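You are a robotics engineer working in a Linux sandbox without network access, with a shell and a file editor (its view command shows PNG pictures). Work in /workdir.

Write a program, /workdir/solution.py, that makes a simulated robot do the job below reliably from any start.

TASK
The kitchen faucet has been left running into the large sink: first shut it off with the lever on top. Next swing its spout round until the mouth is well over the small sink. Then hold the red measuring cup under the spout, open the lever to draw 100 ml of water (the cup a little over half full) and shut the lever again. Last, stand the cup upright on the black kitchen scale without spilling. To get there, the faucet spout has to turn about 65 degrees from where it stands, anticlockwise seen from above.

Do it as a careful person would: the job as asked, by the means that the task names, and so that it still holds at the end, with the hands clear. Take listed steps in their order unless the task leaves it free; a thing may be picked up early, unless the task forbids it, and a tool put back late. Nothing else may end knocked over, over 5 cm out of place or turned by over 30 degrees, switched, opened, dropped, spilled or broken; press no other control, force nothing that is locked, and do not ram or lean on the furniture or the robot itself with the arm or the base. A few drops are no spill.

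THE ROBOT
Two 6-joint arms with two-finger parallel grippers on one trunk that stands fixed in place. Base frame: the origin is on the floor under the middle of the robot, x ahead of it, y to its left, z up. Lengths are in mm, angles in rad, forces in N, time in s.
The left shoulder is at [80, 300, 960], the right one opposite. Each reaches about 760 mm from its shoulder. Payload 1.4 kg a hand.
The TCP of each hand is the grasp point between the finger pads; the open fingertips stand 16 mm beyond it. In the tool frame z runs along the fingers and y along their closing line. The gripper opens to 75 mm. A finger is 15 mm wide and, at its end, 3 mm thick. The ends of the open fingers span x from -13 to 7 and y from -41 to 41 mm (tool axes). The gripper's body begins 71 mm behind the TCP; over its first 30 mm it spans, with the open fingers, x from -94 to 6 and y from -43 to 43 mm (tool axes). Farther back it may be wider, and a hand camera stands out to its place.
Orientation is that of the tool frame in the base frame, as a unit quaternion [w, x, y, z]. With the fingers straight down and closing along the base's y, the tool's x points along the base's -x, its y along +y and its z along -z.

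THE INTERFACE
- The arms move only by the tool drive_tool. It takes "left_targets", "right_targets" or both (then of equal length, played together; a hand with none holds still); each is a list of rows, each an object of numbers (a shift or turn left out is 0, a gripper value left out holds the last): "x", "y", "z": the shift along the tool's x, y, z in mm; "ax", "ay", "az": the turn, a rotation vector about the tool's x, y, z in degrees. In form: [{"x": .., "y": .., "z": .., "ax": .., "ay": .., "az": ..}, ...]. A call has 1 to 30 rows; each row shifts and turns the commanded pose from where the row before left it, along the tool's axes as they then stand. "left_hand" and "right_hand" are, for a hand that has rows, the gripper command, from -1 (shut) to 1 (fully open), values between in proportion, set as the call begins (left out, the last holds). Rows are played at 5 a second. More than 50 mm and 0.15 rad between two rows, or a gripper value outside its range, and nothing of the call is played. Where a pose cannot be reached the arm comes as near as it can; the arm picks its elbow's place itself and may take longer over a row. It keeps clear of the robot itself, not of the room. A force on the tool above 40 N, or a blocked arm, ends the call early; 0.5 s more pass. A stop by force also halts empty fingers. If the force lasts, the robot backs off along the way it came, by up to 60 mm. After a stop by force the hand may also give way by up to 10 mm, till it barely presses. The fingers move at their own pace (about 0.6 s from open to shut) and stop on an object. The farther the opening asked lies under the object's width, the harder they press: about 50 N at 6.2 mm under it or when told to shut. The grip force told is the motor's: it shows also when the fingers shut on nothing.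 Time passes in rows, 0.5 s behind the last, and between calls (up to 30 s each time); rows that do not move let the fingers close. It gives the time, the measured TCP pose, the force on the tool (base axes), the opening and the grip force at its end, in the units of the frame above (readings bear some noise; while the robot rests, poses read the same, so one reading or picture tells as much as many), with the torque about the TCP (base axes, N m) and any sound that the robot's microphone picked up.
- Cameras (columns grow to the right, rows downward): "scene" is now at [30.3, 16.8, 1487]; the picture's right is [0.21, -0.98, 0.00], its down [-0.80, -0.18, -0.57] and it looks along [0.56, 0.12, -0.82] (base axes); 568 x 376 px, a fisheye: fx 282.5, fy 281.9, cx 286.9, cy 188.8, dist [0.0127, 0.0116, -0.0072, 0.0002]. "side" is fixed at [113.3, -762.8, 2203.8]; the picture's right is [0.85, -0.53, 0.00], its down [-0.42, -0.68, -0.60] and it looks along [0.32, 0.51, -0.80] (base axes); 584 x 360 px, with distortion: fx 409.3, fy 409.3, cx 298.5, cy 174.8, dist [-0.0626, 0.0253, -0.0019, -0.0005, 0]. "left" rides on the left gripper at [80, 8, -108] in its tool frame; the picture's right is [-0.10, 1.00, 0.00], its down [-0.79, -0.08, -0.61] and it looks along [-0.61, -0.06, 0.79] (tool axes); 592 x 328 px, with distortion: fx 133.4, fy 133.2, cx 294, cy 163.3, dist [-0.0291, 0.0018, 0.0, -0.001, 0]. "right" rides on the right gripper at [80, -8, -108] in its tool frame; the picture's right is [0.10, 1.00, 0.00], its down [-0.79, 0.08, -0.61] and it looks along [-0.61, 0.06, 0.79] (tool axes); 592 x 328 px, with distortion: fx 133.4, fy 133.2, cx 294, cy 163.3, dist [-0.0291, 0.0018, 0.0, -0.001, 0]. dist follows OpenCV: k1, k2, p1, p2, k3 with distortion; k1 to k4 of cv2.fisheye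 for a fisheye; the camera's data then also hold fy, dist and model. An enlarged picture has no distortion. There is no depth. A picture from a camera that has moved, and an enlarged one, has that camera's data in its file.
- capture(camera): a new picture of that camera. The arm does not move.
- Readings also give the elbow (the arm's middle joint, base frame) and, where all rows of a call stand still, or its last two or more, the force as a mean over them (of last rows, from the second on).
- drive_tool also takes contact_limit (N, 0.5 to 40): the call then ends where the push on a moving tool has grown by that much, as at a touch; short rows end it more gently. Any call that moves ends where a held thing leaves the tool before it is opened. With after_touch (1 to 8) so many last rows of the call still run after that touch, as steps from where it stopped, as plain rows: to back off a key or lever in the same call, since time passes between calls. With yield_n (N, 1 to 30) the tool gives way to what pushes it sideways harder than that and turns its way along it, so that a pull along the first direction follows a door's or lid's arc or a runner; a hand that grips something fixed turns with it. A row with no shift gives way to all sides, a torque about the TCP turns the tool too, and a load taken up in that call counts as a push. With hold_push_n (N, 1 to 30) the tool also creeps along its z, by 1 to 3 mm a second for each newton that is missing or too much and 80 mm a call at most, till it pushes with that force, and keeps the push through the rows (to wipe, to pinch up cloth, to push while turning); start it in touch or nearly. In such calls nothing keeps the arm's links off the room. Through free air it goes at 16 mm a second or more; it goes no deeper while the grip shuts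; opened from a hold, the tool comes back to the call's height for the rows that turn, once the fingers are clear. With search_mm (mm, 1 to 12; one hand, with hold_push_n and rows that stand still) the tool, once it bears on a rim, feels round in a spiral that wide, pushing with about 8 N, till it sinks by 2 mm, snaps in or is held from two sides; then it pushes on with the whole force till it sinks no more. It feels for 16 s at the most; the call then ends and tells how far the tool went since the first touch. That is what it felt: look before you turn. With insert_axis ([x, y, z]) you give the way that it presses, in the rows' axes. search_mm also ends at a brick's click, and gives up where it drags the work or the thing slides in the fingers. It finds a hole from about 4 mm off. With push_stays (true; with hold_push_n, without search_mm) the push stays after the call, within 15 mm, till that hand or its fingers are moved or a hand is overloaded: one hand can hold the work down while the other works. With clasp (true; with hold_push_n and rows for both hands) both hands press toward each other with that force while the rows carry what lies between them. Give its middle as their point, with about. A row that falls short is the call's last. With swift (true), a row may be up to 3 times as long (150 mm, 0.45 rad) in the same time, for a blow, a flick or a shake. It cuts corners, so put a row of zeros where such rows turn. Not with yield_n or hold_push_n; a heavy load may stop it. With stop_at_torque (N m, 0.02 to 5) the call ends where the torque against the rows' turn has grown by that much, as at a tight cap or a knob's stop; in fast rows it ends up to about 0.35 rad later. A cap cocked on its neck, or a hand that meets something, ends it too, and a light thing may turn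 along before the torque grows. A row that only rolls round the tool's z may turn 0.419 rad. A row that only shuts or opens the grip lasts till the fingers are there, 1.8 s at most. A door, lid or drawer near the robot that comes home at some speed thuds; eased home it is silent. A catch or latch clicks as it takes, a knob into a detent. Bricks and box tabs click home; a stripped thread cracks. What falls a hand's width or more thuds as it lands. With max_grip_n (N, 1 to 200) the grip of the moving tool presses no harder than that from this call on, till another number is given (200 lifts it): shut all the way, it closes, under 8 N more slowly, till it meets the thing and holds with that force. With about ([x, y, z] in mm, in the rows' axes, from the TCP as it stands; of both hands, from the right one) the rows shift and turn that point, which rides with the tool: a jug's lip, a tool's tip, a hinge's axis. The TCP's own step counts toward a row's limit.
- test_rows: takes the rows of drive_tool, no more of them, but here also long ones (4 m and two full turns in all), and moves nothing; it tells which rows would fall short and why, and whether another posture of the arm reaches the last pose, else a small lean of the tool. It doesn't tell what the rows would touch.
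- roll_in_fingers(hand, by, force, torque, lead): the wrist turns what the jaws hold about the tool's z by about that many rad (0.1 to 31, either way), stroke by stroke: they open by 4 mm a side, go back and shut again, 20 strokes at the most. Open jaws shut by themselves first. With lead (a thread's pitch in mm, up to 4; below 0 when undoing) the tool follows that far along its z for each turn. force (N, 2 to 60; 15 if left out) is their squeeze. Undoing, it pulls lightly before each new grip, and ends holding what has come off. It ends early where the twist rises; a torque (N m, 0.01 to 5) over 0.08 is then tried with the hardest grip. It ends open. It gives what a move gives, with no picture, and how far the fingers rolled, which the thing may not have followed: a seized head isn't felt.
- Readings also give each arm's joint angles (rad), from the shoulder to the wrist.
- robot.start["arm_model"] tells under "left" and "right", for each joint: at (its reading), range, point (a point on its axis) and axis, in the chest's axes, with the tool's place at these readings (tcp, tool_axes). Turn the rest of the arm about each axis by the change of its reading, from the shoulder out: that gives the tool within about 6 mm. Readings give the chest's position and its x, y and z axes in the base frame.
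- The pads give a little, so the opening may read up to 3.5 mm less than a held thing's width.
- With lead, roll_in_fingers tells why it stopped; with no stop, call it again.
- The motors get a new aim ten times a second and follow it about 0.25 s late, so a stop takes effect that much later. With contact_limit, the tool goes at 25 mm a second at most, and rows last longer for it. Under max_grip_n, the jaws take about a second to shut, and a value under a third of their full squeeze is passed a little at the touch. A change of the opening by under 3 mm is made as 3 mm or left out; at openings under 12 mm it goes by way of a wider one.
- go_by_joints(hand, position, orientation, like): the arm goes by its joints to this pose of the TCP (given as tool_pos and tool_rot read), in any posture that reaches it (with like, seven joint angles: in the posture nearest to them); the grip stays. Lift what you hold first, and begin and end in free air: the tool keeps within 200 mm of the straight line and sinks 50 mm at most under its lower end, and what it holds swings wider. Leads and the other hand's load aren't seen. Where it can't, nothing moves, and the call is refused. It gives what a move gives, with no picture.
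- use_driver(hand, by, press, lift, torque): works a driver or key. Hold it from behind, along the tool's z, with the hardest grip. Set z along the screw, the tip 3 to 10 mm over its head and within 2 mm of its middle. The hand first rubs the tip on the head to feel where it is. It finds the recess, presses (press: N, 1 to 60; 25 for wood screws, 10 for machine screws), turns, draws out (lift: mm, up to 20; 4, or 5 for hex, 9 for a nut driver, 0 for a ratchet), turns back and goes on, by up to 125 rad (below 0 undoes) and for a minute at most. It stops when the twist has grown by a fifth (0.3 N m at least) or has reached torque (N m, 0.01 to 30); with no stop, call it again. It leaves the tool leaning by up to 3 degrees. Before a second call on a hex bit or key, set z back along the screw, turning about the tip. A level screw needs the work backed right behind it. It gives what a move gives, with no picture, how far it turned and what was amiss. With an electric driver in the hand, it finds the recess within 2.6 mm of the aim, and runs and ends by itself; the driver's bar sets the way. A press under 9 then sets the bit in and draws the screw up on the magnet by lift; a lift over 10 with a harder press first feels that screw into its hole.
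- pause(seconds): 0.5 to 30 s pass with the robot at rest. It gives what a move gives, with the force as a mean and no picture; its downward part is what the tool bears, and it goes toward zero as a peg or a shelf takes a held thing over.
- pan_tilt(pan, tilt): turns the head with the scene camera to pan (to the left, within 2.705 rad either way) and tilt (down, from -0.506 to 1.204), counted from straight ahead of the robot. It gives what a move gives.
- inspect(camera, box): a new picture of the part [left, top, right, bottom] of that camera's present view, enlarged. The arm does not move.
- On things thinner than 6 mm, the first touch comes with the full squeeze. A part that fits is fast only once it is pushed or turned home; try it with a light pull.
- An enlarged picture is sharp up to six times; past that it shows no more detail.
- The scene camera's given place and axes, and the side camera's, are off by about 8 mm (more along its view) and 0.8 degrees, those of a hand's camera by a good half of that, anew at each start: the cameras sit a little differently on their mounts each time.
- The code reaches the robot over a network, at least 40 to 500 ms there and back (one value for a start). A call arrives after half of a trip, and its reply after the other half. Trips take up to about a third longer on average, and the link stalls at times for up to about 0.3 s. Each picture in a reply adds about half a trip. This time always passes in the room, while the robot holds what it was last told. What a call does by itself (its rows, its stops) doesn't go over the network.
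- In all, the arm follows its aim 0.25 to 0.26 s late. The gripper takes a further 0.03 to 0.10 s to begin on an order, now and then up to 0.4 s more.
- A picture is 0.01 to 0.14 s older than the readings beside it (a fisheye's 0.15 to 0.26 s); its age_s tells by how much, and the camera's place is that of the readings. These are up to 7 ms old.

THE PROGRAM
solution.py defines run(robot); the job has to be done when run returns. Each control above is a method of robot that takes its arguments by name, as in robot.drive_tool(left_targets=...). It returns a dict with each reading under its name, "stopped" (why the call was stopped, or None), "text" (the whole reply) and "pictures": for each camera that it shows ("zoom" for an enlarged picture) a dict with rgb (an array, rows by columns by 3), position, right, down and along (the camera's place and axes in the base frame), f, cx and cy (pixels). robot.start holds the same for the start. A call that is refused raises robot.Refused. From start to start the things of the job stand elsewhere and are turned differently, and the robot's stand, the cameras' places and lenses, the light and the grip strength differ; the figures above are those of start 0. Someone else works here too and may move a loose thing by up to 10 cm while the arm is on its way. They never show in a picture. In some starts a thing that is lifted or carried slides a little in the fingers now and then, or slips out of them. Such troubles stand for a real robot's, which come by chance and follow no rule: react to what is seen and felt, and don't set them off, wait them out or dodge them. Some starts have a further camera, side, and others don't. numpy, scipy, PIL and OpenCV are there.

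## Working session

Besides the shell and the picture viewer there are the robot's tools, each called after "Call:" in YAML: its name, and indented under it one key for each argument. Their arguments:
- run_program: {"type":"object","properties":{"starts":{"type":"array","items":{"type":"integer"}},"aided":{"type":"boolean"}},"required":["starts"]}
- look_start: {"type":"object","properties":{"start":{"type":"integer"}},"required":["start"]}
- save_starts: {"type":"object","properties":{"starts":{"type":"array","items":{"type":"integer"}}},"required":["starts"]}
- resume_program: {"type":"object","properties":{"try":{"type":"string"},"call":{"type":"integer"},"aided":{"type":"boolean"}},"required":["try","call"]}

Start 0 reads:
clock: 0.0
left_tool_pos: [306.5, 302.0, 885.0]
left_tool_rot: [0.003, 0.001, 1.0, 0.004]
left_force: [0.4, 0.5, 0.7]
left_torque: [0.02, 0.0, 0.0]
left_grip_width: 75.0
left_grasp_force: 0.0
left_joint angles: [-0.002, 0.136, 0.0, 2.065, 0.934, 1.578, -0.003]
left_elbow: [115.9, 299.9, 1222.0]
right_tool_pos: [306.2, -302.8, 884.2]
right_tool_rot: [0.002, 0.001, 1.0, -0.003]
right_force: [-0.1, -0.4, -0.3]
right_torque: [-0.02, 0.03, 0.0]
right_grip_width: 75.0
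right_grasp_force: 0.0
right_joint angles: [-0.005, 0.138, 0.0, 2.066, 0.934, 1.578, -0.003]
right_elbow: [116.1, -299.9, 1221.0]
chest position: [-0.1, -0.1, 960.2]
chest axes: [[1.0, 0.0, 0.0], [0.0, 1.0, 0.0], [0.0, 0.0, 1.0]]
head pan, tilt: [0.216, 0.96]
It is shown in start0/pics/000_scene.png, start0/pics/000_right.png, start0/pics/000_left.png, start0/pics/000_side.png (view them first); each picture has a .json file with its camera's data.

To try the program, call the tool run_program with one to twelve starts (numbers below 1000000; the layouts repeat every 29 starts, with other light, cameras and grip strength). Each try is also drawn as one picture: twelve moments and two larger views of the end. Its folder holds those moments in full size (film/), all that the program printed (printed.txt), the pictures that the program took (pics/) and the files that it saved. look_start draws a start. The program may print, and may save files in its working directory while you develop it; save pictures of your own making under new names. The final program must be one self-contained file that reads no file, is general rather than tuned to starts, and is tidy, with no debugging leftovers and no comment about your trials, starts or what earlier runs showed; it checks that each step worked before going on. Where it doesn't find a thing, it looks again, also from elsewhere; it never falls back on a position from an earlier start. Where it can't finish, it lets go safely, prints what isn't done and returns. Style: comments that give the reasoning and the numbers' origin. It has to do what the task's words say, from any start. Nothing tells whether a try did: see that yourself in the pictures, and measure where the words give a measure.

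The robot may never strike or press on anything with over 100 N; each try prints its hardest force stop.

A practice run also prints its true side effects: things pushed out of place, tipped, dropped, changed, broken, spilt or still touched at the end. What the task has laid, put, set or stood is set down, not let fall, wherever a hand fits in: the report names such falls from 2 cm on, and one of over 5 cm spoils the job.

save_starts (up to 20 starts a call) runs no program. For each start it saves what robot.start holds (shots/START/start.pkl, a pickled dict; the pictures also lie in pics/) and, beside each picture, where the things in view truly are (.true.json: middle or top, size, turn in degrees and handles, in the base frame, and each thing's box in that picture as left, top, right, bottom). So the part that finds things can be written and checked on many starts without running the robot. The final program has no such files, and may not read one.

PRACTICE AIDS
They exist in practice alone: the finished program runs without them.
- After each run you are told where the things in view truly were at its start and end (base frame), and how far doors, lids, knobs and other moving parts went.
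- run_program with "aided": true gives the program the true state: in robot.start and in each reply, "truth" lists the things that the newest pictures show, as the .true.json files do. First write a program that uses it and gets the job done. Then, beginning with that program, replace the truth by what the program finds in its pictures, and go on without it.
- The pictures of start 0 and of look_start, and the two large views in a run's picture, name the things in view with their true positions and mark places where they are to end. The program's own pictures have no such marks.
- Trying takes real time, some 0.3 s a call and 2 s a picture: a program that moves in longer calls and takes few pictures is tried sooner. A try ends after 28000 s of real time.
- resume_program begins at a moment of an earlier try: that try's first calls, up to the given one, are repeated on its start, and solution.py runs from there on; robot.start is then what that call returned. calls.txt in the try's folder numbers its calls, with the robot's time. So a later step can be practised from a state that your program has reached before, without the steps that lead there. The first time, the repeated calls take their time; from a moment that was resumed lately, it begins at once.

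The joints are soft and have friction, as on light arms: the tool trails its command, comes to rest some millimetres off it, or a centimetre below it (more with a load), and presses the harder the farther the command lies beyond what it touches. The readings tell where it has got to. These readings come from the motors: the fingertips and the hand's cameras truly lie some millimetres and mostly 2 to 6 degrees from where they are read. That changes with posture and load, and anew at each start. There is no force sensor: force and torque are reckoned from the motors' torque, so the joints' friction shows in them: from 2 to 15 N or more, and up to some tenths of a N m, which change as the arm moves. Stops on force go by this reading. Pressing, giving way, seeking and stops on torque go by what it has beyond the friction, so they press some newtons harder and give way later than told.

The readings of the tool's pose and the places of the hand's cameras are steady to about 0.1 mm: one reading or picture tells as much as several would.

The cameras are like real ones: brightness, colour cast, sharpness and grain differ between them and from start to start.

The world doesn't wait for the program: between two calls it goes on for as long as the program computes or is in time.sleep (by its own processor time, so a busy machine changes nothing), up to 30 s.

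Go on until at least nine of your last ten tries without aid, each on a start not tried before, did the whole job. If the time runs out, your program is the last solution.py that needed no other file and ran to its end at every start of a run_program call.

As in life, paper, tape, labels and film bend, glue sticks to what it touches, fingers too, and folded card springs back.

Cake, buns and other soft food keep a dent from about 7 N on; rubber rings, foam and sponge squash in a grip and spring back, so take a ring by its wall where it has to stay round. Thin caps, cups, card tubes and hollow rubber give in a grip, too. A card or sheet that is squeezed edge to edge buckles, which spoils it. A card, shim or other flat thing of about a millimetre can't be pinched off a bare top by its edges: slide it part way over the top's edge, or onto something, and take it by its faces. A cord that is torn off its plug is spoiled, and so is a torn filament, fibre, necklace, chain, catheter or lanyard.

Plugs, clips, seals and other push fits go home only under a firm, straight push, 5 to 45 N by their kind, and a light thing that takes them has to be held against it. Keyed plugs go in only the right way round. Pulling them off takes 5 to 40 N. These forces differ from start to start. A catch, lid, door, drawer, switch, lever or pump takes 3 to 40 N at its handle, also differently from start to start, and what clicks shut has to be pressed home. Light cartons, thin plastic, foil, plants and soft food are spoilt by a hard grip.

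```bash
cd /workdir; ls -laR . | head -50; cat start0/pics/*.json; nproc; free -g; python3 -V; pip list 2>/dev/null
```

```text
.:
total 16
drwxr-xr-x  4 agent agent 4096 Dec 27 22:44 .
drwxr-xr-x 22 root  root  4096 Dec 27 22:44 ..
drwxr-xr-x  2 agent agent 4096 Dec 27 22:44 pics
drwxr-xr-x  3 agent agent 4096 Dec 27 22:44 start0

./pics:
total 8
drwxr-xr-x 2 agent agent 4096 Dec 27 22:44 .
drwxr-xr-x 4 agent agent 4096 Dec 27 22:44 ..

./start0:
total 12
drwxr-xr-x 3 agent agent 4096 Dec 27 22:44 .
drwxr-xr-x 4 agent agent 4096 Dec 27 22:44 ..
drwxr-xr-x 2 agent agent 4096 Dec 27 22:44 pics

./start0/pics:
total 1272
drwxr-xr-x 2 agent agent   4096 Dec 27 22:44 .
drwxr-xr-x 3 agent agent   4096 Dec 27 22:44 ..
-rw-r--r-- 1 agent agent    269 Jan  1  1970 000_left.json
-rw-r--r-- 1 agent agent 302191 Jan  1  1970 000_left.png
-rw-r--r-- 1 agent agent    271 Jan  1  1970 000_right.json
-rw-r--r-- 1 agent agent 277456 Jan  1  1970 000_right.png
-rw-r--r-- 1 agent agent    266 Jan  1  1970 000_scene.json
-rw-r--r-- 1 agent agent 351860 Jan  1  1970 000_scene.png
-rw-r--r-- 1 agent agent    274 Jan  1  1970 000_side.json
-rw-r--r-- 1 agent agent 343579 Jan  1  1970 000_side.png
{"position": [224.9, 309.7, 992.0], "right": [0.0992, 0.995, 0.0091], "down": [0.7835, -0.0839, 0.6157], "along": [0.6134, -0.0539, -0.788], "f": 133.4, "cx": 294.0, "cy": 163.3, "fy": 133.2, "dist": [-0.0291, 0.0018, 0.0, -0.001, 0], "model": "radial", "age_s": 0.023}{"position": [227.5, -310.0, 993.8], "right": [-0.0964, 0.9953, -0.0066], "down": [0.7854, 0.0801, 0.6137], "along": [0.6114, 0.054, -0.7895], "f": 133.4, "cx": 294.0, "cy": 163.3, "fy": 133.2, "dist": [-0.0291, 0.0018, 0.0, -0.001, 0], "model": "radial", "age_s": 0.037}{"position": [30.3, 16.8, 1487.0], "right": [0.2144, -0.9768, 0.0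], "down": [-0.8, -0.1756, -0.5737], "along": [0.5604, 0.123, -0.8191], "f": 282.5, "cx": 286.9, "cy": 188.8, "fy": 281.9, "dist": [0.0127, 0.0116, -0.0072, 0.0002], "model": "fisheye", "age_s": 0.165}{"position": [113.3, -762.8, 2203.8], "right": [0.848, -0.53, 0.0], "down": [-0.4223, -0.6755, -0.6045], "along": [0.3204, 0.5126, -0.7966], "f": 409.3, "cx": 298.5, "cy": 174.8, "fy": 409.3, "dist": [-0.0626, 0.0253, -0.0019, -0.0005, 0], "model": "radial", "age_s": 0.029}2
               total        used        free      shared  buff/cache   available
Mem:               3           0           3           0           0           3
Swap:              0           0           0
Python 3.13.15
```

View /workdir/start0/pics/000_scene.png

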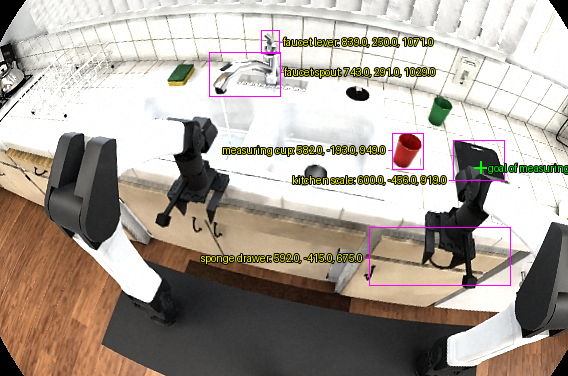

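View /workdir/start0/pics/000_side.png

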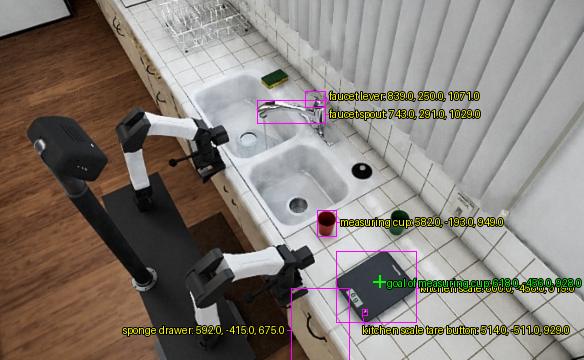

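View /workdir/start0/pics/000_left.png

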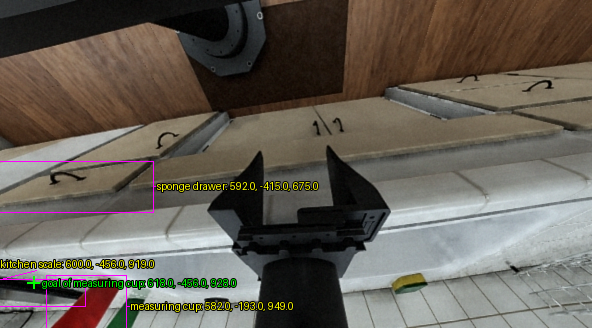

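View /workdir/start0/pics/000_right.png

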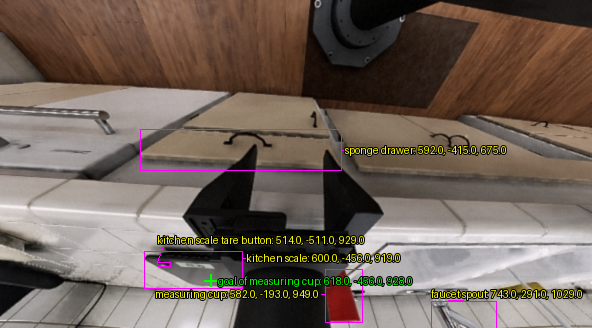

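Call:
save_starts:
  starts: [0,1,2,3,4,5,6,7,8,9,10,11,12,13,14,15,16,17,18,19]

```text
shots/0: start.pkl, pics/000_scene.true.json, pics/000_right.true.json, pics/000_left.true.json, pics/000_side.true.json
shots/1: start.pkl, pics/000_scene.true.json, pics/000_right.true.json, pics/000_left.true.json, pics/000_side.true.json
shots/2: start.pkl, pics/000_scene.true.json, pics/000_right.true.json, pics/000_left.true.json, pics/000_side.true.json
shots/3: start.pkl, pics/000_scene.true.json, pics/000_right.true.json, pics/000_left.true.json, pics/000_side.true.json
shots/4: start.pkl, pics/000_scene.true.json, pics/000_right.true.json, pics/000_left.true.json, pics/000_side.true.json
shots/5: start.pkl, pics/000_scene.true.json, pics/000_right.true.json, pics/000_left.true.json, pics/000_side.true.json
shots/6: start.pkl, pics/000_scene.true.json, pics/000_right.true.json, pics/000_left.true.json, pics/000_side.true.json
shots/7: start.pkl, pics/000_scene.true.json, pics/000_right.true.json, pics/000_left.true.json, pics/000_side.true.json
shots/8: start.pkl, pics/000_scene.true.json, pics/000_right.true.json, pics/000_left.true.json, pics/000_side.true.json
shots/9: start.pkl, pics/000_scene.true.json, pics/000_right.true.json, pics/000_left.true.json, pics/000_side.true.json
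shots/10: start.pkl, pics/000_scene.true.json, pics/000_right.true.json, pics/000_left.true.json, pics/000_side.true.json
shots/11: start.pkl, pics/000_scene.true.json, pics/000_right.true.json, pics/000_left.true.json, pics/000_side.true.json
shots/12: start.pkl, pics/000_scene.true.json, pics/000_right.true.json, pics/000_left.true.json, pics/000_side.true.json
shots/13: start.pkl, pics/000_scene.true.json, pics/000_right.true.json, pics/000_left.true.json, pics/000_side.true.json
shots/14: start.pkl, pics/000_scene.true.json, pics/000_right.true.json, pics/000_left.true.json, pics/000_side.true.json
shots/15: start.pkl, pics/000_scene.true.json, pics/000_right.true.json, pics/000_left.true.json, pics/000_side.true.json
shots/16: start.pkl, pics/000_scene.true.json, pics/000_right.true.json, pics/000_left.true.json, pics/000_side.true.json
shots/17: start.pkl, pics/000_scene.true.json, pics/000_right.true.json, pics/000_left.true.json, pics/000_side.true.json
shots/18: start.pkl, pics/000_scene.true.json, pics/000_right.true.json, pics/000_left.true.json, pics/000_side.true.json
shots/19: start.pkl, pics/000_scene.true.json, pics/000_right.true.json, pics/000_left.true.json, pics/000_side.true.json
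```

```bash
cd /workdir; ls -R shots | head -40; cat shots/0/pics/*scene.true.json; python3 -c "
import pickle
d=pickle.load(open('shots/0/start.pkl','rb'))
for k,v in d.items():
    if k=='pictures':
        for c,p in v.items(): print(c,{a:(b if a!='rgb' else b.shape) for a,b in p.items()})
    else: print(k,repr(v))
"; python3 -c "import cv2,scipy,numpy;print(cv2.__version__,scipy.__version__,numpy.__version__)"; python3 -c "import matplotlib"; which gcc g++ cc
```

```text
shots:
0
1
10
11
12
13
14
15
16
17
18
19
2
3
4
5
6
7
8
9

shots/0:
pics
start.pkl

shots/0/pics:
000_left.json
000_left.png
000_left.true.json
000_right.json
000_right.png
000_right.true.json
000_scene.json
000_scene.png
000_scene.true.json
000_side.json
000_side.png
000_side.true.json

{"time_s": 0.0, "things": [{"name": "faucet lever", "centre": [839.0, 250.0, 1071.0], "handles": [[801.0, 250.0, 1122.0]], "moves": "turns", "axis": [0.0, 1.0, 0.0], "pivot": [855.0, 250.0, 1050.0], "now": 20.0, "shut_open": [0.0, 32.0], "box": [261, 30, 279, 53]}, {"name": "faucet spout", "centre": [743.0, 291.0, 1029.0], "handles": [[706.0, 306.0, 1060.0]], "moves": "turns", "axis": [0.0, 0.0, 1.0], "pivot": [845.0, 250.0, 910.0], "now": -22.0, "shut_open": [-22.0, 62.0], "box": [209, 52, 280, 96]}, {"name": "measuring cup", "centre": [582.0, -193.0, 949.0], "size": [66.0, 63.0, 78.0], "yaw": -49.0, "tilt": 0, "foot_top_z": [910.0, 988.0], "box": [392, 133, 423, 169]}, {"name": "kitchen scale pan", "top": [618.0, -456.0, 928.0], "size": [146.0, 140.0], "yaw": -90.0}, {"name": "kitchen scale tare button", "centre": [514.0, -511.0, 929.0], "handles": [[514.0, -511.0, 931.0]], "moves": "slides", "axis": [0.0, 0.0, -1.0], "now": -0.0, "shut_open": [0.0, 2.0]}, {"name": "kitchen scale", "centre": [600.0, -456.0, 919.0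], "size": [170.0, 220.0, 18.0], "yaw": -90.0, "tilt": 0, "foot_top_z": [910.0, 928.0], "box": [453, 140, 504, 180]}, {"name": "sponge drawer", "centre": [592.0, -415.0, 675.0], "handles": [[379.0, -415.0, 690.0]], "moves": "slides", "axis": [-1.0, 0.0, 0.0], "now": 0.0, "shut_open": [0.0, 390.0], "box": [369, 227, 510, 285]}]}stopped None
text 'clock: 0.0\nleft_tool_pos: [306.5, 302.0, 885.0]\nleft_tool_rot: [0.003, 0.001, 1.0, 0.004]\nleft_force: [0.4, 0.5, 0.7]\nleft_torque: [0.02, 0.0, 0.0]\nleft_grip_width: 75.0\nleft_grasp_force: 0.0\nleft_joint angles: [-0.002, 0.136, 0.0, 2.065, 0.934, 1.578, -0.003]\nleft_elbow: [115.9, 299.9, 1222.0]\nright_tool_pos: [306.2, -302.8, 884.2]\nright_tool_rot: [0.002, 0.001, 1.0, -0.003]\nright_force: [-0.1, -0.4, -0.3]\nright_torque: [-0.02, 0.03, 0.0]\nright_grip_width: 75.0\nright_grasp_force: 0.0\nright_joint angles: [-0.005, 0.138, 0.0, 2.066, 0.934, 1.578, -0.003]\nright_elbow: [116.1, -299.9, 1221.0]\nchest position: [-0.1, -0.1, 960.2]\nchest axes: [[1.0, 0.0, 0.0], [0.0, 1.0, 0.0], [0.0, 0.0, 1.0]]\nhead pan, tilt: [0.216, 0.96]'
clock 0.0
left_tool_pos [306.5, 302.0, 885.0]
left_tool_rot [0.003, 0.001, 1.0, 0.004]
left_force [0.4, 0.5, 0.7]
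left_torque [0.02, 0.0, 0.0]
left_grip_width 75.0
left_grasp_force 0.0
left_joint angles [-0.002, 0.136, 0.0, 2.065, 0.934, 1.578, -0.003]
left_elbow [115.9, 299.9, 1222.0]
right_tool_pos [306.2, -302.8, 884.2]
right_tool_rot [0.002, 0.001, 1.0, -0.003]
right_force [-0.1, -0.4, -0.3]
right_torque [-0.02, 0.03, 0.0]
right_grip_width 75.0
right_grasp_force 0.0
right_joint angles [-0.005, 0.138, 0.0, 2.066, 0.934, 1.578, -0.003]
right_elbow [116.1, -299.9, 1221.0]
chest position [-0.1, -0.1, 960.2]
chest axes [[1.0, 0.0, 0.0], [0.0, 1.0, 0.0], [0.0, 0.0, 1.0]]
head pan, tilt [0.216, 0.96]
scene {'position': array([  30.3,   16.8, 1487. ]), 'right': array([ 0.2144, -0.9768,  0.    ]), 'down': array([-0.8   , -0.1756, -0.5737]), 'along': array([ 0.5604,  0.123 , -0.8191]), 'f': 282.5, 'cx': 286.9, 'cy': 188.8, 'fy': 281.9, 'dist': array([ 0.0127,  0.0116, -0.0072,  0.0002]), 'model': 'fisheye', 'age_s': 0.165, 'rgb': (376, 568, 3)}
right {'position': array([ 227.5, -310. ,  993.8]), 'right': array([-0.0964,  0.9953, -0.0066]), 'down': array([0.7854, 0.0801, 0.6137]), 'along': array([ 0.6114,  0.054 , -0.7895]), 'f': 133.4, 'cx': 294.0, 'cy': 163.3, 'fy': 133.2, 'dist': array([-0.0291,  0.0018,  0.    , -0.001 ,  0.    ]), 'model': 'radial', 'age_s': 0.037, 'rgb': (328, 592, 3)}
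left {'position': array([224.9, 309.7, 992. ]), 'right': array([0.0992, 0.995 , 0.0091]), 'down': array([ 0.7835, -0.0839,  0.6157]), 'along': array([ 0.6134, -0.0539, -0.788 ]), 'f': 133.4, 'cx': 294.0, 'cy': 163.3, 'fy': 133.2, 'dist': array([-0.0291,  0.0018,  0.    , -0.001 ,  0.    ]), 'model': 'radial', 'age_s': 0.023, 'rgb': (328, 592, 3)}
side {'position': array([ 113.3, -762.8, 2203.8]), 'right': array([ 0.848, -0.53 ,  0.   ]), 'down': array([-0.4223, -0.6755, -0.6045]), 'along': array([ 0.3204,  0.5126, -0.7966]), 'f': 409.3, 'cx': 298.5, 'cy': 174.8, 'fy': 409.3, 'dist': array([-0.0626,  0.0253, -0.0019, -0.0005,  0.    ]), 'model': 'radial', 'age_s': 0.029, 'rgb': (360, 584, 3)}
arm_model {'left': {'at': [-0.00227, 0.13631, 0.0, 2.06507, 0.93445, 1.57848, -0.00436], 'range': [[-2.58309, 3.01942], [-1.53589, 2.05949], [0.0, 0.0], [0.03491, 3.05433], [-1.53589, 1.53589], [0.03491, 3.10669], [-2.05949, 2.05949]], 'point': [[60.0, 300.0, -40.9], [80.0, 300.0, 0.0], [80.0, 300.0, 0.0], [115.9, 300.1, 261.5], [349.1, 300.6, 165.6], [389.1, 300.8, 91.8], [349.8, 300.9, 56.3]], 'axis': [[0.0, 0.0, -1.0], [-0.0023, 1.0, 0.0], [0.0, 0.0, 0.0], [-0.0023, 1.0, 0.0], [-0.0023, 1.0, 0.0], [1.0, 0.0023, 0.0059], [-0.0058, -0.0077, 1.0]], 'slides': [False, False, False, False, False, False, False], 'tcp': [306.5, 302.0, -75.0], 'tool_axes': [[-1.0, 0.002, -0.0058], [0.002, 1.0, 0.0077], [0.0058, 0.0077, -1.0]]}, 'right': {'at': [-0.00436, 0.13858, 0.0, 2.0656, 0.9341, 1.5783, -0.00314], 'range': [[-2.58309, 3.01942], [-1.53589, 2.05949], [0.0, 0.0], [0.03491, 3.05433], [-1.53589, 1.53589], [0.03491, 3.10669], [-2.05949, 2.05949]], 'point': [[60.0, -300.0, -40.9], [80.0, -300.1, 0.0], [80.0, -300.1, 0.0], [116.5, -300.2, 261.5], [349.4, -301.3, 164.8], [389.2, -301.5, 91.0],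 [349.8, -301.5, 55.5]], 'axis': [[0.0, 0.0, 1.0], [0.0044, 1.0, 0.0], [0.0, 0.0, 0.0], [0.0044, 1.0, 0.0], [0.0044, 1.0, 0.0], [-1.0, 0.0044, -0.0033], [0.0033, -0.0074, -1.0]], 'slides': [False, False, False, False, False, False, False], 'tcp': [306.2, -302.5, -75.6], 'tool_axes': [[-1.0, 0.0013, -0.0033], [0.0013, 1.0, -0.0074], [0.0033, -0.0074, -1.0]]}}
4.12.0 1.16.1 2.3.5Traceback (most recent call last):
  File "<string>", line 1, in <module>
    import matplotlib
ModuleNotFoundError: No module named 'matplotlib'
which: no gcc in (/usr/local/sbin:/usr/local/bin:/usr/sbin:/usr/bin:/sbin:/bin)
which: no g++ in (/usr/local/sbin:/usr/local/bin:/usr/sbin:/usr/bin:/sbin:/bin)
which: no cc in (/usr/local/sbin:/usr/local/bin:/usr/sbin:/usr/bin:/sbin:/bin)
```

Call:
save_starts:
  starts: [20,21,22,23,24,25,26,27,28,29,30,31,32,33,34,35,36,37,38,39]

```text
shots/20: start.pkl, pics/000_scene.true.json, pics/000_right.true.json, pics/000_left.true.json, pics/000_side.true.json
shots/21: start.pkl, pics/000_scene.true.json, pics/000_right.true.json, pics/000_left.true.json, pics/000_side.true.json
shots/22: start.pkl, pics/000_scene.true.json, pics/000_right.true.json, pics/000_left.true.json, pics/000_side.true.json
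shots/23: start.pkl, pics/000_scene.true.json, pics/000_right.true.json, pics/000_left.true.json, pics/000_side.true.json
shots/24: start.pkl, pics/000_scene.true.json, pics/000_right.true.json, pics/000_left.true.json, pics/000_side.true.json
shots/25: start.pkl, pics/000_scene.true.json, pics/000_right.true.json, pics/000_left.true.json, pics/000_side.true.json
shots/26: start.pkl, pics/000_scene.true.json, pics/000_right.true.json, pics/000_left.true.json, pics/000_side.true.json
shots/27: start.pkl, pics/000_scene.true.json, pics/000_right.true.json, pics/000_left.true.json, pics/000_side.true.json
shots/28: start.pkl, pics/000_scene.true.json, pics/000_right.true.json, pics/000_left.true.json, pics/000_side.true.json
shots/29: start.pkl, pics/000_scene.true.json, pics/000_right.true.json, pics/000_left.true.json, pics/000_side.true.json
shots/30: start.pkl, pics/000_scene.true.json, pics/000_right.true.json, pics/000_left.true.json, pics/000_side.true.json
shots/31: start.pkl, pics/000_scene.true.json, pics/000_right.true.json, pics/000_left.true.json, pics/000_side.true.json
shots/32: start.pkl, pics/000_scene.true.json, pics/000_right.true.json, pics/000_left.true.json, pics/000_side.true.json
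shots/33: start.pkl, pics/000_scene.true.json, pics/000_right.true.json, pics/000_left.true.json, pics/000_side.true.json
shots/34: start.pkl, pics/000_scene.true.json, pics/000_right.true.json, pics/000_left.true.json, pics/000_side.true.json
shots/35: start.pkl, pics/000_scene.true.json, pics/000_right.true.json, pics/000_left.true.json, pics/000_side.true.json
shots/36: start.pkl, pics/000_scene.true.json, pics/000_right.true.json, pics/000_left.true.json, pics/000_side.true.json
shots/37: start.pkl, pics/000_scene.true.json, pics/000_right.true.json, pics/000_left.true.json, pics/000_side.true.json
shots/38: start.pkl, pics/000_scene.true.json, pics/000_right.true.json, pics/000_left.true.json, pics/000_side.true.json
shots/39: start.pkl, pics/000_scene.true.json, pics/000_right.true.json, pics/000_left.true.json, pics/000_side.true.json
```

```bash
cd /workdir; cat > summ.py <<'E'
import json,pickle,glob,os
for s in range(40):
    d=pickle.load(open(f'shots/{s}/start.pkl','rb'))
    T={}
    for f in glob.glob(f'shots/{s}/pics/*.true.json'):
        for t in json.load(open(f))['things']: T[t['name']]=t
    l=T.get('faucet lever');p=T.get('faucet spout');c=T.get('measuring cup');k=T.get('kitchen scale');pan=T.get('kitchen scale pan')
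    print(s,list(d['pictures']),d['head pan, tilt'],d['left_tool_pos'],d['right_tool_pos'])
    print('   L',l['pivot'],l['handles'],l['axis'],l['now'],l['shut_open'],'S',p['pivot'],p['handles'],p['now'],p['shut_open'])
    print('   C',c['centre'],c['size'],c['yaw'],'K',k['centre'],k['size'],k['yaw'],pan['top'],pan['size'],[n for n in T if n not in('faucet lever','faucet spout','measuring cup','kitchen scale','kitchen scale pan','kitchen scale tare button')])
E
python3 summ.py
```

```text
0 ['scene', 'right', 'left', 'side'] [0.216, 0.96] [306.5, 302.0, 885.0] [306.2, -302.8, 884.2]
   L [855.0, 250.0, 1050.0] [[801.0, 250.0, 1122.0]] [0.0, 1.0, 0.0] 20.0 [0.0, 32.0] S [845.0, 250.0, 910.0] [[706.0, 306.0, 1060.0]] -22.0 [-22.0, 62.0]
   C [582.0, -193.0, 949.0] [66.0, 63.0, 78.0] -49.0 K [600.0, -456.0, 919.0] [170.0, 220.0, 18.0] -90.0 [618.0, -456.0, 928.0] [146.0, 140.0] ['sponge drawer']
1 ['scene', 'right', 'left', 'side'] [0.082, 1.087] [305.5, 299.9, 1033.2] [236.8, -463.0, 1034.2]
   L [805.0, 250.0, 1050.0] [[751.0, 250.0, 1122.0]] [0.0, 1.0, 0.0] 20.0 [0.0, 32.0] S [795.0, 250.0, 910.0] [[656.0, 306.0, 1060.0]] -22.0 [-22.0, 62.0]
   C [492.0, -209.0, 949.0] [66.0, 63.0, 78.0] -138.0 K [550.0, -429.0, 919.0] [170.0, 220.0, 18.0] -90.0 [568.0, -429.0, 928.0] [146.0, 140.0] ['lime peel', 'dessert plate']
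2 ['scene', 'right', 'left', 'side'] [0.065, 0.857] [306.3, 301.3, 884.3] [306.2, -302.1, 884.2]
   L [855.0, 250.0, 1050.0] [[801.0, 250.0, 1122.0]] [0.0, 1.0, 0.0] 20.0 [0.0, 32.0] S [845.0, 250.0, 910.0] [[706.0, 306.0, 1060.0]] -22.0 [-22.0, 62.0]
   C [517.0, -234.0, 949.0] [66.0, 63.0, 78.0] -97.0 K [558.0, -380.0, 919.0] [170.0, 220.0, 18.0] -90.0 [576.0, -380.0, 928.0] [146.0, 140.0] ['sponge drawer']
3 ['scene', 'right', 'left', 'side'] [-0.145, 0.445] [305.5, 298.4, 1033.4] [238.4, -460.6, 1034.1]
   L [805.0, 250.0, 1050.0] [[751.0, 250.0, 1122.0]] [0.0, 1.0, 0.0] 20.0 [0.0, 32.0] S [795.0, 250.0, 910.0] [[656.0, 306.0, 1060.0]] -22.0 [-22.0, 62.0]
   C [502.0, -221.0, 949.0] [66.0, 63.0, 78.0] -180.0 K [627.0, -380.0, 919.0] [170.0, 220.0, 18.0] -90.0 [645.0, -380.0, 928.0] [146.0, 140.0] ['lime peel']
4 ['scene', 'right', 'left', 'side'] [-0.059, 0.953] [303.2, 300.3, 1032.7] [237.4, -462.5, 1034.5]
   L [805.0, 250.0, 1050.0] [[751.0, 250.0, 1122.0]] [0.0, 1.0, 0.0] 20.0 [0.0, 32.0] S [795.0, 250.0, 910.0] [[656.0, 306.0, 1060.0]] -22.0 [-22.0, 62.0]
   C [407.0, -208.0, 949.0] [66.0, 63.0, 78.0] 54.0 K [461.0, -380.0, 919.0] [170.0, 220.0, 18.0] -90.0 [479.0, -380.0, 928.0] [146.0, 140.0] ['lime peel']
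5 ['scene', 'right', 'left', 'side'] [0.309, 0.944] [306.2, 299.7, 1033.6] [236.3, -461.9, 1033.9]
   L [805.0, 250.0, 1050.0] [[751.0, 250.0, 1122.0]] [0.0, 1.0, 0.0] 20.0 [0.0, 32.0] S [795.0, 250.0, 910.0] [[656.0, 306.0, 1060.0]] -22.0 [-22.0, 62.0]
   C [521.0, -224.0, 949.0] [66.0, 63.0, 78.0] 143.0 K [637.0, -380.0, 919.0] [170.0, 220.0, 18.0] -90.0 [655.0, -380.0, 928.0] [146.0, 140.0] ['lime peel', 'dessert plate', 'orange peel']
6 ['scene', 'right', 'left', 'side'] [0.026, 0.944] [306.2, 302.4, 1033.1] [236.6, -462.2, 1033.9]
   L [805.0, 250.0, 1050.0] [[751.0, 250.0, 1122.0]] [0.0, 1.0, 0.0] 20.0 [0.0, 32.0] S [795.0, 250.0, 910.0] [[656.0, 306.0, 1060.0]] -22.0 [-22.0, 62.0]
   C [679.0, -206.0, 949.0] [66.0, 63.0, 78.0] 127.0 K [626.0, -380.0, 919.0] [170.0, 220.0, 18.0] -90.0 [644.0, -380.0, 928.0] [146.0, 140.0] ['lime peel', 'dessert plate', 'orange peel']
7 ['scene', 'right', 'left', 'side'] [-0.312, 0.777] [306.7, 300.4, 1032.6] [238.0, -461.2, 1033.4]
   L [805.0, 200.0, 1050.0] [[751.0, 200.0, 1122.0]] [0.0, 1.0, 0.0] 20.0 [0.0, 32.0] S [795.0, 200.0, 910.0] [[656.0, 256.0, 1060.0]] -22.0 [-22.0, 62.0]
   C [575.0, -289.0, 949.0] [66.0, 63.0, 78.0] -178.0 K [550.0, -490.0, 919.0] [170.0, 220.0, 18.0] -90.0 [568.0, -490.0, 928.0] [146.0, 140.0] []
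8 ['scene', 'right', 'left', 'side'] [0.199, 0.721] [305.3, 300.1, 1033.3] [236.3, -463.6, 1034.8]
   L [805.0, 250.0, 1050.0] [[751.0, 250.0, 1122.0]] [0.0, 1.0, 0.0] 20.0 [0.0, 32.0] S [795.0, 250.0, 910.0] [[656.0, 306.0, 1060.0]] -22.0 [-22.0, 62.0]
   C [629.0, -184.0, 949.0] [66.0, 63.0, 78.0] -179.0 K [587.0, -380.0, 919.0] [170.0, 220.0, 18.0] -90.0 [605.0, -380.0, 928.0] [146.0, 140.0] ['lime peel']
9 ['scene', 'right', 'left', 'side'] [-0.072, 0.635] [306.1, 302.4, 885.4] [308.7, -302.2, 884.6]
   L [855.0, 250.0, 1050.0] [[801.0, 250.0, 1122.0]] [0.0, 1.0, 0.0] 20.0 [0.0, 32.0] S [845.0, 250.0, 910.0] [[706.0, 306.0, 1060.0]] -22.0 [-22.0, 62.0]
   C [489.0, -246.0, 949.0] [66.0, 63.0, 78.0] -84.0 K [600.0, -503.0, 919.0] [170.0, 220.0, 18.0] -90.0 [618.0, -503.0, 928.0] [146.0, 140.0] ['sponge drawer']
10 ['scene', 'right', 'left', 'side'] [0.087, 1.07] [305.9, 299.7, 1033.4] [236.9, -462.4, 1034.4]
   L [805.0, 250.0, 1050.0] [[751.0, 250.0, 1122.0]] [0.0, 1.0, 0.0] 20.0 [0.0, 32.0] S [795.0, 250.0, 910.0] [[656.0, 306.0, 1060.0]] -22.0 [-22.0, 62.0]
   C [472.0, -284.0, 949.0] [66.0, 63.0, 78.0] 16.0 K [550.0, -438.0, 919.0] [170.0, 220.0, 18.0] -90.0 [568.0, -438.0, 928.0] [146.0, 140.0] ['lime peel']
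11 ['scene', 'right', 'left', 'side'] [0.112, 0.878] [306.8, 299.2, 1033.0] [237.0, -463.2, 1034.7]
   L [805.0, 250.0, 1050.0] [[751.0, 250.0, 1122.0]] [0.0, 1.0, 0.0] 20.0 [0.0, 32.0] S [795.0, 250.0, 910.0] [[656.0, 306.0, 1060.0]] -22.0 [-22.0, 62.0]
   C [424.0, -267.0, 949.0] [66.0, 63.0, 78.0] -123.0 K [550.0, -415.0, 919.0] [170.0, 220.0, 18.0] -90.0 [568.0, -415.0, 928.0] [146.0, 140.0] ['lime peel']
12 ['scene', 'right', 'left', 'side'] [-0.03, 0.733] [303.3, 299.6, 1032.6] [236.8, -461.8, 1034.1]
   L [805.0, 250.0, 1050.0] [[751.0, 250.0, 1122.0]] [0.0, 1.0, 0.0] 20.0 [0.0, 32.0] S [795.0, 250.0, 910.0] [[656.0, 306.0, 1060.0]] -22.0 [-22.0, 62.0]
   C [490.0, -228.0, 949.0] [66.0, 63.0, 78.0] 176.0 K [509.0, -380.0, 919.0] [170.0, 220.0, 18.0] -90.0 [527.0, -380.0, 928.0] [146.0, 140.0] ['lime peel', 'dessert plate', 'orange peel']
13 ['scene', 'right', 'left', 'side'] [0.124, 0.876] [308.4, 299.4, 885.8] [309.1, -302.3, 884.9]
   L [855.0, 250.0, 1050.0] [[801.0, 250.0, 1122.0]] [0.0, 1.0, 0.0] 20.0 [0.0, 32.0] S [845.0, 250.0, 910.0] [[706.0, 306.0, 1060.0]] -22.0 [-22.0, 62.0]
   C [628.0, -188.0, 949.0] [66.0, 63.0, 78.0] -107.0 K [674.0, -380.0, 919.0] [170.0, 220.0, 18.0] -90.0 [692.0, -380.0, 928.0] [146.0, 140.0] ['sponge drawer']
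14 ['scene', 'right', 'left', 'side'] [0.138, 0.993] [305.7, 299.9, 1032.3] [237.1, -462.3, 1034.0]
   L [805.0, 250.0, 1050.0] [[751.0, 250.0, 1122.0]] [0.0, 1.0, 0.0] 20.0 [0.0, 32.0] S [795.0, 250.0, 910.0] [[656.0, 306.0, 1060.0]] -22.0 [-22.0, 62.0]
   C [518.0, -208.0, 949.0] [66.0, 63.0, 78.0] -50.0 K [480.0, -380.0, 919.0] [170.0, 220.0, 18.0] -90.0 [498.0, -380.0, 928.0] [146.0, 140.0] ['lime peel', 'dessert plate', 'orange peel']
15 ['scene', 'right', 'left', 'side'] [-0.003, 0.724] [305.5, 300.4, 1033.7] [237.6, -464.0, 1034.9]
   L [805.0, 350.0, 1050.0] [[751.0, 350.0, 1122.0]] [0.0, 1.0, 0.0] 20.0 [0.0, 32.0] S [795.0, 350.0, 910.0] [[656.0, 406.0, 1060.0]] -22.0 [-22.0, 62.0]
   C [388.0, -186.0, 949.0] [66.0, 63.0, 78.0] 28.0 K [550.0, -364.0, 919.0] [170.0, 220.0, 18.0] -90.0 [568.0, -364.0, 928.0] [146.0, 140.0] ['lime peel', 'orange peel', 'dessert plate']
16 ['scene', 'right', 'left', 'side'] [0.302, 1.045] [308.8, 300.0, 1032.5] [240.0, -465.6, 1034.4]
   L [805.0, 250.0, 1050.0] [[751.0, 250.0, 1122.0]] [0.0, 1.0, 0.0] 20.0 [0.0, 32.0] S [795.0, 250.0, 910.0] [[656.0, 306.0, 1060.0]] -22.0 [-22.0, 62.0]
   C [473.0, -256.0, 949.0] [66.0, 63.0, 78.0] -177.0 K [630.0, -380.0, 919.0] [170.0, 220.0, 18.0] -90.0 [648.0, -380.0, 928.0] [146.0, 140.0] ['lime peel']
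17 ['scene', 'right', 'left', 'side'] [-0.199, 0.871] [305.4, 300.5, 1032.7] [237.5, -462.3, 1033.8]
   L [805.0, 250.0, 1050.0] [[751.0, 250.0, 1122.0]] [0.0, 1.0, 0.0] 20.0 [0.0, 32.0] S [795.0, 250.0, 910.0] [[656.0, 306.0, 1060.0]] -22.0 [-22.0, 62.0]
   C [587.0, -347.0, 949.0] [66.0, 63.0, 78.0] 108.0 K [550.0, -527.0, 919.0] [170.0, 220.0, 18.0] -90.0 [568.0, -527.0, 928.0] [146.0, 140.0] ['lime peel', 'dessert plate', 'orange peel']
18 ['scene', 'right', 'left', 'side'] [-0.026, 0.752] [305.6, 300.8, 1033.2] [236.8, -462.8, 1034.6]
   L [805.0, 200.0, 1050.0] [[751.0, 200.0, 1122.0]] [0.0, 1.0, 0.0] 20.0 [0.0, 32.0] S [795.0, 200.0, 910.0] [[656.0, 256.0, 1060.0]] -22.0 [-22.0, 62.0]
   C [604.0, -350.0, 949.0] [66.0, 63.0, 78.0] -7.0 K [550.0, -560.0, 919.0] [170.0, 220.0, 18.0] -90.0 [568.0, -560.0, 928.0] [146.0, 140.0] []
19 ['scene', 'right', 'left', 'side'] [0.127, 0.894] [306.0, 300.2, 1033.0] [236.9, -462.9, 1034.6]
   L [805.0, 250.0, 1050.0] [[751.0, 250.0, 1122.0]] [0.0, 1.0, 0.0] 20.0 [0.0, 32.0] S [795.0, 250.0, 910.0] [[656.0, 306.0, 1060.0]] -22.0 [-22.0, 62.0]
   C [630.0, -199.0, 949.0] [66.0, 63.0, 78.0] 172.0 K [643.0, -380.0, 919.0] [170.0, 220.0, 18.0] -90.0 [661.0, -380.0, 928.0] [146.0, 140.0] ['lime peel', 'dessert plate', 'orange peel']
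20 ['scene', 'right', 'left', 'side'] [0.223, 0.754] [306.2, 299.8, 884.6] [305.8, -302.0, 884.1]
   L [855.0, 250.0, 1050.0] [[801.0, 250.0, 1122.0]] [0.0, 1.0, 0.0] 20.0 [0.0, 32.0] S [845.0, 250.0, 910.0] [[706.0, 306.0, 1060.0]] -22.0 [-22.0, 62.0]
   C [726.0, -234.0, 949.0] [66.0, 63.0, 78.0] 106.0 K [662.0, -380.0, 919.0] [170.0, 220.0, 18.0] -90.0 [680.0, -380.0, 928.0] [146.0, 140.0] ['sponge drawer']
21 ['scene', 'right', 'left', 'side'] [-0.202, 0.442] [306.1, 300.7, 1033.2] [237.6, -463.0, 1034.7]
   L [805.0, 200.0, 1050.0] [[751.0, 200.0, 1122.0]] [0.0, 1.0, 0.0] 20.0 [0.0, 32.0] S [795.0, 200.0, 910.0] [[656.0, 256.0, 1060.0]] -22.0 [-22.0, 62.0]
   C [618.0, -254.0, 949.0] [66.0, 63.0, 78.0] 126.0 K [622.0, -430.0, 919.0] [170.0, 220.0, 18.0] -90.0 [640.0, -430.0, 928.0] [146.0, 140.0] []
22 ['scene', 'right', 'left', 'side'] [0.037, 1.108] [305.4, 302.6, 1033.5] [236.6, -462.6, 1034.2]
   L [805.0, 300.0, 1050.0] [[751.0, 300.0, 1122.0]] [0.0, 1.0, 0.0] 20.0 [0.0, 32.0] S [795.0, 300.0, 910.0] [[656.0, 356.0, 1060.0]] -22.0 [-22.0, 62.0]
   C [376.0, -227.0, 949.0] [66.0, 63.0, 78.0] 89.0 K [550.0, -388.0, 919.0] [170.0, 220.0, 18.0] -90.0 [568.0, -388.0, 928.0] [146.0, 140.0] ['lime peel', 'orange peel', 'dessert plate']
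23 ['scene', 'right', 'left', 'side'] [-0.18, 1.03] [306.1, 300.2, 1033.2] [237.3, -462.3, 1033.9]
   L [805.0, 250.0, 1050.0] [[751.0, 250.0, 1122.0]] [0.0, 1.0, 0.0] 20.0 [0.0, 32.0] S [795.0, 250.0, 910.0] [[656.0, 306.0, 1060.0]] -22.0 [-22.0, 62.0]
   C [555.0, -215.0, 949.0] [66.0, 63.0, 78.0] -168.0 K [550.0, -422.0, 919.0] [170.0, 220.0, 18.0] -90.0 [568.0, -422.0, 928.0] [146.0, 140.0] ['lime peel', 'dessert plate']
24 ['scene', 'right', 'left', 'side'] [-0.508, 0.565] [398.4, 302.4, 887.2] [397.8, -300.4, 885.2]
   L [755.0, 0.0, 1050.0] [[701.0, 0.0, 1122.0]] [0.0, 1.0, 0.0] 20.0 [0.0, 32.0] S [745.0, 0.0, 910.0] [[606.0, 56.0, 1060.0]] -22.0 [-22.0, 62.0]
   C [765.0, -500.0, 949.0] [66.0, 63.0, 78.0] 0.0 K [565.0, -630.0, 919.0] [170.0, 220.0, 18.0] -90.0 [583.0, -630.0, 928.0] [146.0, 140.0] ['sponge', 'sink stopper', 'sponge drawer']
25 ['scene', 'right', 'left', 'side'] [-0.126, 0.574] [305.1, 299.9, 1033.0] [236.9, -462.5, 1034.4]
   L [805.0, 250.0, 1050.0] [[751.0, 250.0, 1122.0]] [0.0, 1.0, 0.0] 20.0 [0.0, 32.0] S [795.0, 250.0, 910.0] [[656.0, 306.0, 1060.0]] -22.0 [-22.0, 62.0]
   C [448.0, -246.0, 949.0] [66.0, 63.0, 78.0] -55.0 K [550.0, -427.0, 919.0] [170.0, 220.0, 18.0] -90.0 [568.0, -427.0, 928.0] [146.0, 140.0] ['lime peel']
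26 ['scene', 'right', 'left', 'side'] [0.164, 0.483] [309.8, 301.6, 1032.8] [236.6, -463.2, 1034.4]
   L [805.0, 250.0, 1050.0] [[751.0, 250.0, 1122.0]] [0.0, 1.0, 0.0] 20.0 [0.0, 32.0] S [795.0, 250.0, 910.0] [[656.0, 306.0, 1060.0]] -22.0 [-22.0, 62.0]
   C [451.0, -299.0, 949.0] [66.0, 63.0, 78.0] 146.0 K [550.0, -441.0, 919.0] [170.0, 220.0, 18.0] -90.0 [568.0, -441.0, 928.0] [146.0, 140.0] ['lime peel']
27 ['scene', 'right', 'left', 'side'] [0.024, 0.497] [305.7, 300.6, 1032.3] [237.1, -464.1, 1035.1]
   L [755.0, 250.0, 1050.0] [[701.0, 250.0, 1122.0]] [0.0, 1.0, 0.0] 20.0 [0.0, 32.0] S [745.0, 250.0, 910.0] [[606.0, 306.0, 1060.0]] -22.0 [-22.0, 62.0]
   C [602.0, -192.0, 949.0] [66.0, 63.0, 78.0] -100.0 K [573.0, -380.0, 919.0] [170.0, 220.0, 18.0] -90.0 [591.0, -380.0, 928.0] [146.0, 140.0] ['lime peel', 'dessert plate', 'sponge drawer', 'orange peel']
28 ['scene', 'right', 'left', 'side'] [0.134, 0.935] [304.5, 298.8, 1033.2] [237.5, -460.6, 1034.3]
   L [805.0, 250.0, 1050.0] [[751.0, 250.0, 1122.0]] [0.0, 1.0, 0.0] 20.0 [0.0, 32.0] S [795.0, 250.0, 910.0] [[656.0, 306.0, 1060.0]] -22.0 [-22.0, 62.0]
   C [404.0, -305.0, 949.0] [66.0, 63.0, 78.0] -143.0 K [550.0, -501.0, 919.0] [170.0, 220.0, 18.0] -90.0 [568.0, -501.0, 928.0] [146.0, 140.0] ['lime peel', 'dessert plate']
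29 ['scene', 'right', 'left', 'side'] [0.178, 0.529] [306.7, 298.1, 884.9] [305.8, -300.2, 884.4]
   L [855.0, 250.0, 1050.0] [[801.0, 250.0, 1122.0]] [0.0, 1.0, 0.0] 20.0 [0.0, 32.0] S [845.0, 250.0, 910.0] [[706.0, 306.0, 1060.0]] -22.0 [-22.0, 62.0]
   C [582.0, -193.0, 949.0] [66.0, 63.0, 78.0] -49.0 K [600.0, -456.0, 919.0] [170.0, 220.0, 18.0] -90.0 [618.0, -456.0, 928.0] [146.0, 140.0] ['sponge drawer']
30 ['scene', 'right', 'left', 'side'] [-0.045, 0.829] [305.6, 299.2, 1033.1] [237.1, -463.0, 1034.4]
   L [805.0, 250.0, 1050.0] [[751.0, 250.0, 1122.0]] [0.0, 1.0, 0.0] 20.0 [0.0, 32.0] S [795.0, 250.0, 910.0] [[656.0, 306.0, 1060.0]] -22.0 [-22.0, 62.0]
   C [492.0, -209.0, 949.0] [66.0, 63.0, 78.0] -138.0 K [550.0, -429.0, 919.0] [170.0, 220.0, 18.0] -90.0 [568.0, -429.0, 928.0] [146.0, 140.0] ['lime peel', 'dessert plate']
31 ['scene', 'right', 'left', 'side'] [0.213, 0.714] [306.6, 300.3, 884.3] [305.8, -300.4, 884.3]
   L [855.0, 250.0, 1050.0] [[801.0, 250.0, 1122.0]] [0.0, 1.0, 0.0] 20.0 [0.0, 32.0] S [845.0, 250.0, 910.0] [[706.0, 306.0, 1060.0]] -22.0 [-22.0, 62.0]
   C [517.0, -234.0, 949.0] [66.0, 63.0, 78.0] -97.0 K [558.0, -380.0, 919.0] [170.0, 220.0, 18.0] -90.0 [576.0, -380.0, 928.0] [146.0, 140.0] ['sponge drawer']
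32 ['scene', 'right', 'left', 'side'] [0.197, 0.651] [305.7, 302.7, 1033.6] [237.9, -461.2, 1034.5]
   L [805.0, 250.0, 1050.0] [[751.0, 250.0, 1122.0]] [0.0, 1.0, 0.0] 20.0 [0.0, 32.0] S [795.0, 250.0, 910.0] [[656.0, 306.0, 1060.0]] -22.0 [-22.0, 62.0]
   C [502.0, -221.0, 949.0] [66.0, 63.0, 78.0] -180.0 K [627.0, -380.0, 919.0] [170.0, 220.0, 18.0] -90.0 [645.0, -380.0, 928.0] [146.0, 140.0] ['lime peel']
33 ['scene', 'right', 'left', 'side'] [-0.253, 0.581] [303.0, 302.2, 1032.4] [237.1, -462.7, 1034.4]
   L [805.0, 250.0, 1050.0] [[751.0, 250.0, 1122.0]] [0.0, 1.0, 0.0] 20.0 [0.0, 32.0] S [795.0, 250.0, 910.0] [[656.0, 306.0, 1060.0]] -22.0 [-22.0, 62.0]
   C [407.0, -208.0, 949.0] [66.0, 63.0, 78.0] 54.0 K [461.0, -380.0, 919.0] [170.0, 220.0, 18.0] -90.0 [479.0, -380.0, 928.0] [146.0, 140.0] ['lime peel']
34 ['scene', 'right', 'left', 'side'] [0.267, 0.798] [306.0, 301.8, 1033.6] [236.0, -462.6, 1033.9]
   L [805.0, 250.0, 1050.0] [[751.0, 250.0, 1122.0]] [0.0, 1.0, 0.0] 20.0 [0.0, 32.0] S [795.0, 250.0, 910.0] [[656.0, 306.0, 1060.0]] -22.0 [-22.0, 62.0]
   C [521.0, -224.0, 949.0] [66.0, 63.0, 78.0] 143.0 K [637.0, -380.0, 919.0] [170.0, 220.0, 18.0] -90.0 [655.0, -380.0, 928.0] [146.0, 140.0] ['lime peel', 'dessert plate', 'orange peel']
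35 ['scene', 'right', 'left', 'side'] [-0.248, 0.815] [306.2, 298.6, 1033.2] [236.4, -462.3, 1034.0]
   L [805.0, 250.0, 1050.0] [[751.0, 250.0, 1122.0]] [0.0, 1.0, 0.0] 20.0 [0.0, 32.0] S [795.0, 250.0, 910.0] [[656.0, 306.0, 1060.0]] -22.0 [-22.0, 62.0]
   C [679.0, -206.0, 949.0] [66.0, 63.0, 78.0] 127.0 K [626.0, -380.0, 919.0] [170.0, 220.0, 18.0] -90.0 [644.0, -380.0, 928.0] [146.0, 140.0] ['lime peel', 'dessert plate', 'orange peel']
36 ['scene', 'right', 'left', 'side'] [-0.182, 0.609] [306.6, 300.9, 1033.2] [236.9, -462.4, 1034.1]
   L [805.0, 200.0, 1050.0] [[751.0, 200.0, 1122.0]] [0.0, 1.0, 0.0] 20.0 [0.0, 32.0] S [795.0, 200.0, 910.0] [[656.0, 256.0, 1060.0]] -22.0 [-22.0, 62.0]
   C [575.0, -289.0, 949.0] [66.0, 63.0, 78.0] -178.0 K [550.0, -490.0, 919.0] [170.0, 220.0, 18.0] -90.0 [568.0, -490.0, 928.0] [146.0, 140.0] []
37 ['scene', 'right', 'left', 'side'] [-0.199, 0.443] [305.6, 300.6, 1033.5] [236.5, -463.6, 1034.9]
   L [805.0, 250.0, 1050.0] [[751.0, 250.0, 1122.0]] [0.0, 1.0, 0.0] 20.0 [0.0, 32.0] S [795.0, 250.0, 910.0] [[656.0, 306.0, 1060.0]] -22.0 [-22.0, 62.0]
   C [629.0, -184.0, 949.0] [66.0, 63.0, 78.0] -179.0 K [587.0, -380.0, 919.0] [170.0, 220.0, 18.0] -90.0 [605.0, -380.0, 928.0] [146.0, 140.0] ['lime peel']
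38 ['scene', 'right', 'left', 'side'] [-0.003, 0.965] [305.5, 301.8, 886.1] [308.0, -300.1, 884.9]
   L [855.0, 250.0, 1050.0] [[801.0, 250.0, 1122.0]] [0.0, 1.0, 0.0] 20.0 [0.0, 32.0] S [845.0, 250.0, 910.0] [[706.0, 306.0, 1060.0]] -22.0 [-22.0, 62.0]
   C [489.0, -246.0, 949.0] [66.0, 63.0, 78.0] -84.0 K [600.0, -503.0, 919.0] [170.0, 220.0, 18.0] -90.0 [618.0, -503.0, 928.0] [146.0, 140.0] ['sponge drawer']
39 ['scene', 'right', 'left', 'side'] [-0.068, 0.846] [306.0, 300.3, 1033.2] [237.2, -462.1, 1034.2]
   L [805.0, 250.0, 1050.0] [[751.0, 250.0, 1122.0]] [0.0, 1.0, 0.0] 20.0 [0.0, 32.0] S [795.0, 250.0, 910.0] [[656.0, 306.0, 1060.0]] -22.0 [-22.0, 62.0]
   C [472.0, -284.0, 949.0] [66.0, 63.0, 78.0] 16.0 K [550.0, -438.0, 919.0] [170.0, 220.0, 18.0] -90.0 [568.0, -438.0, 928.0] [146.0, 140.0] ['lime peel']
```

```bash
cd /workdir; cat > mont.py <<'E'
import sys,cv2,numpy as np
def mont(files,out,cols=3,scale=1.0,labels=None):
    ims=[cv2.imread(f) if isinstance(f,str) else f for f in files]
    ims=[cv2.resize(i,None,fx=scale,fy=scale,interpolation=cv2.INTER_AREA if scale<1 else cv2.INTER_CUBIC) for i in ims]
    h=max(i.shape[0] for i in ims);w=max(i.shape[1] for i in ims)
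    rows=(len(ims)+cols-1)//cols
    M=np.zeros((rows*h,cols*w,3),np.uint8)
    for k,i in enumerate(ims):
        r,c=divmod(k,cols);M[r*h:r*h+i.shape[0],c*w:c*w+i.shape[1]]=i
        t=labels[k] if labels else (files[k] if isinstance(files[k],str) else str(k))
        cv2.putText(M,t[-34:],(c*w+3,r*h+14),0,0.45,(0,0,0),3);cv2.putText(M,t[-34:],(c*w+3,r*h+14),0,0.45,(0,255,255),1)
    cv2.imwrite(out,M)
if __name__=='__main__':
    mont(sys.argv[4:],sys.argv[1],int(sys.argv[2]),float(sys.argv[3]))
E
mkdir -p v; python3 mont.py v/a.png 3 1 shots/{1,3,4,6,7,15,17,18,20,22,24,27}/pics/000_scene.png
```

```text
(no output)
```

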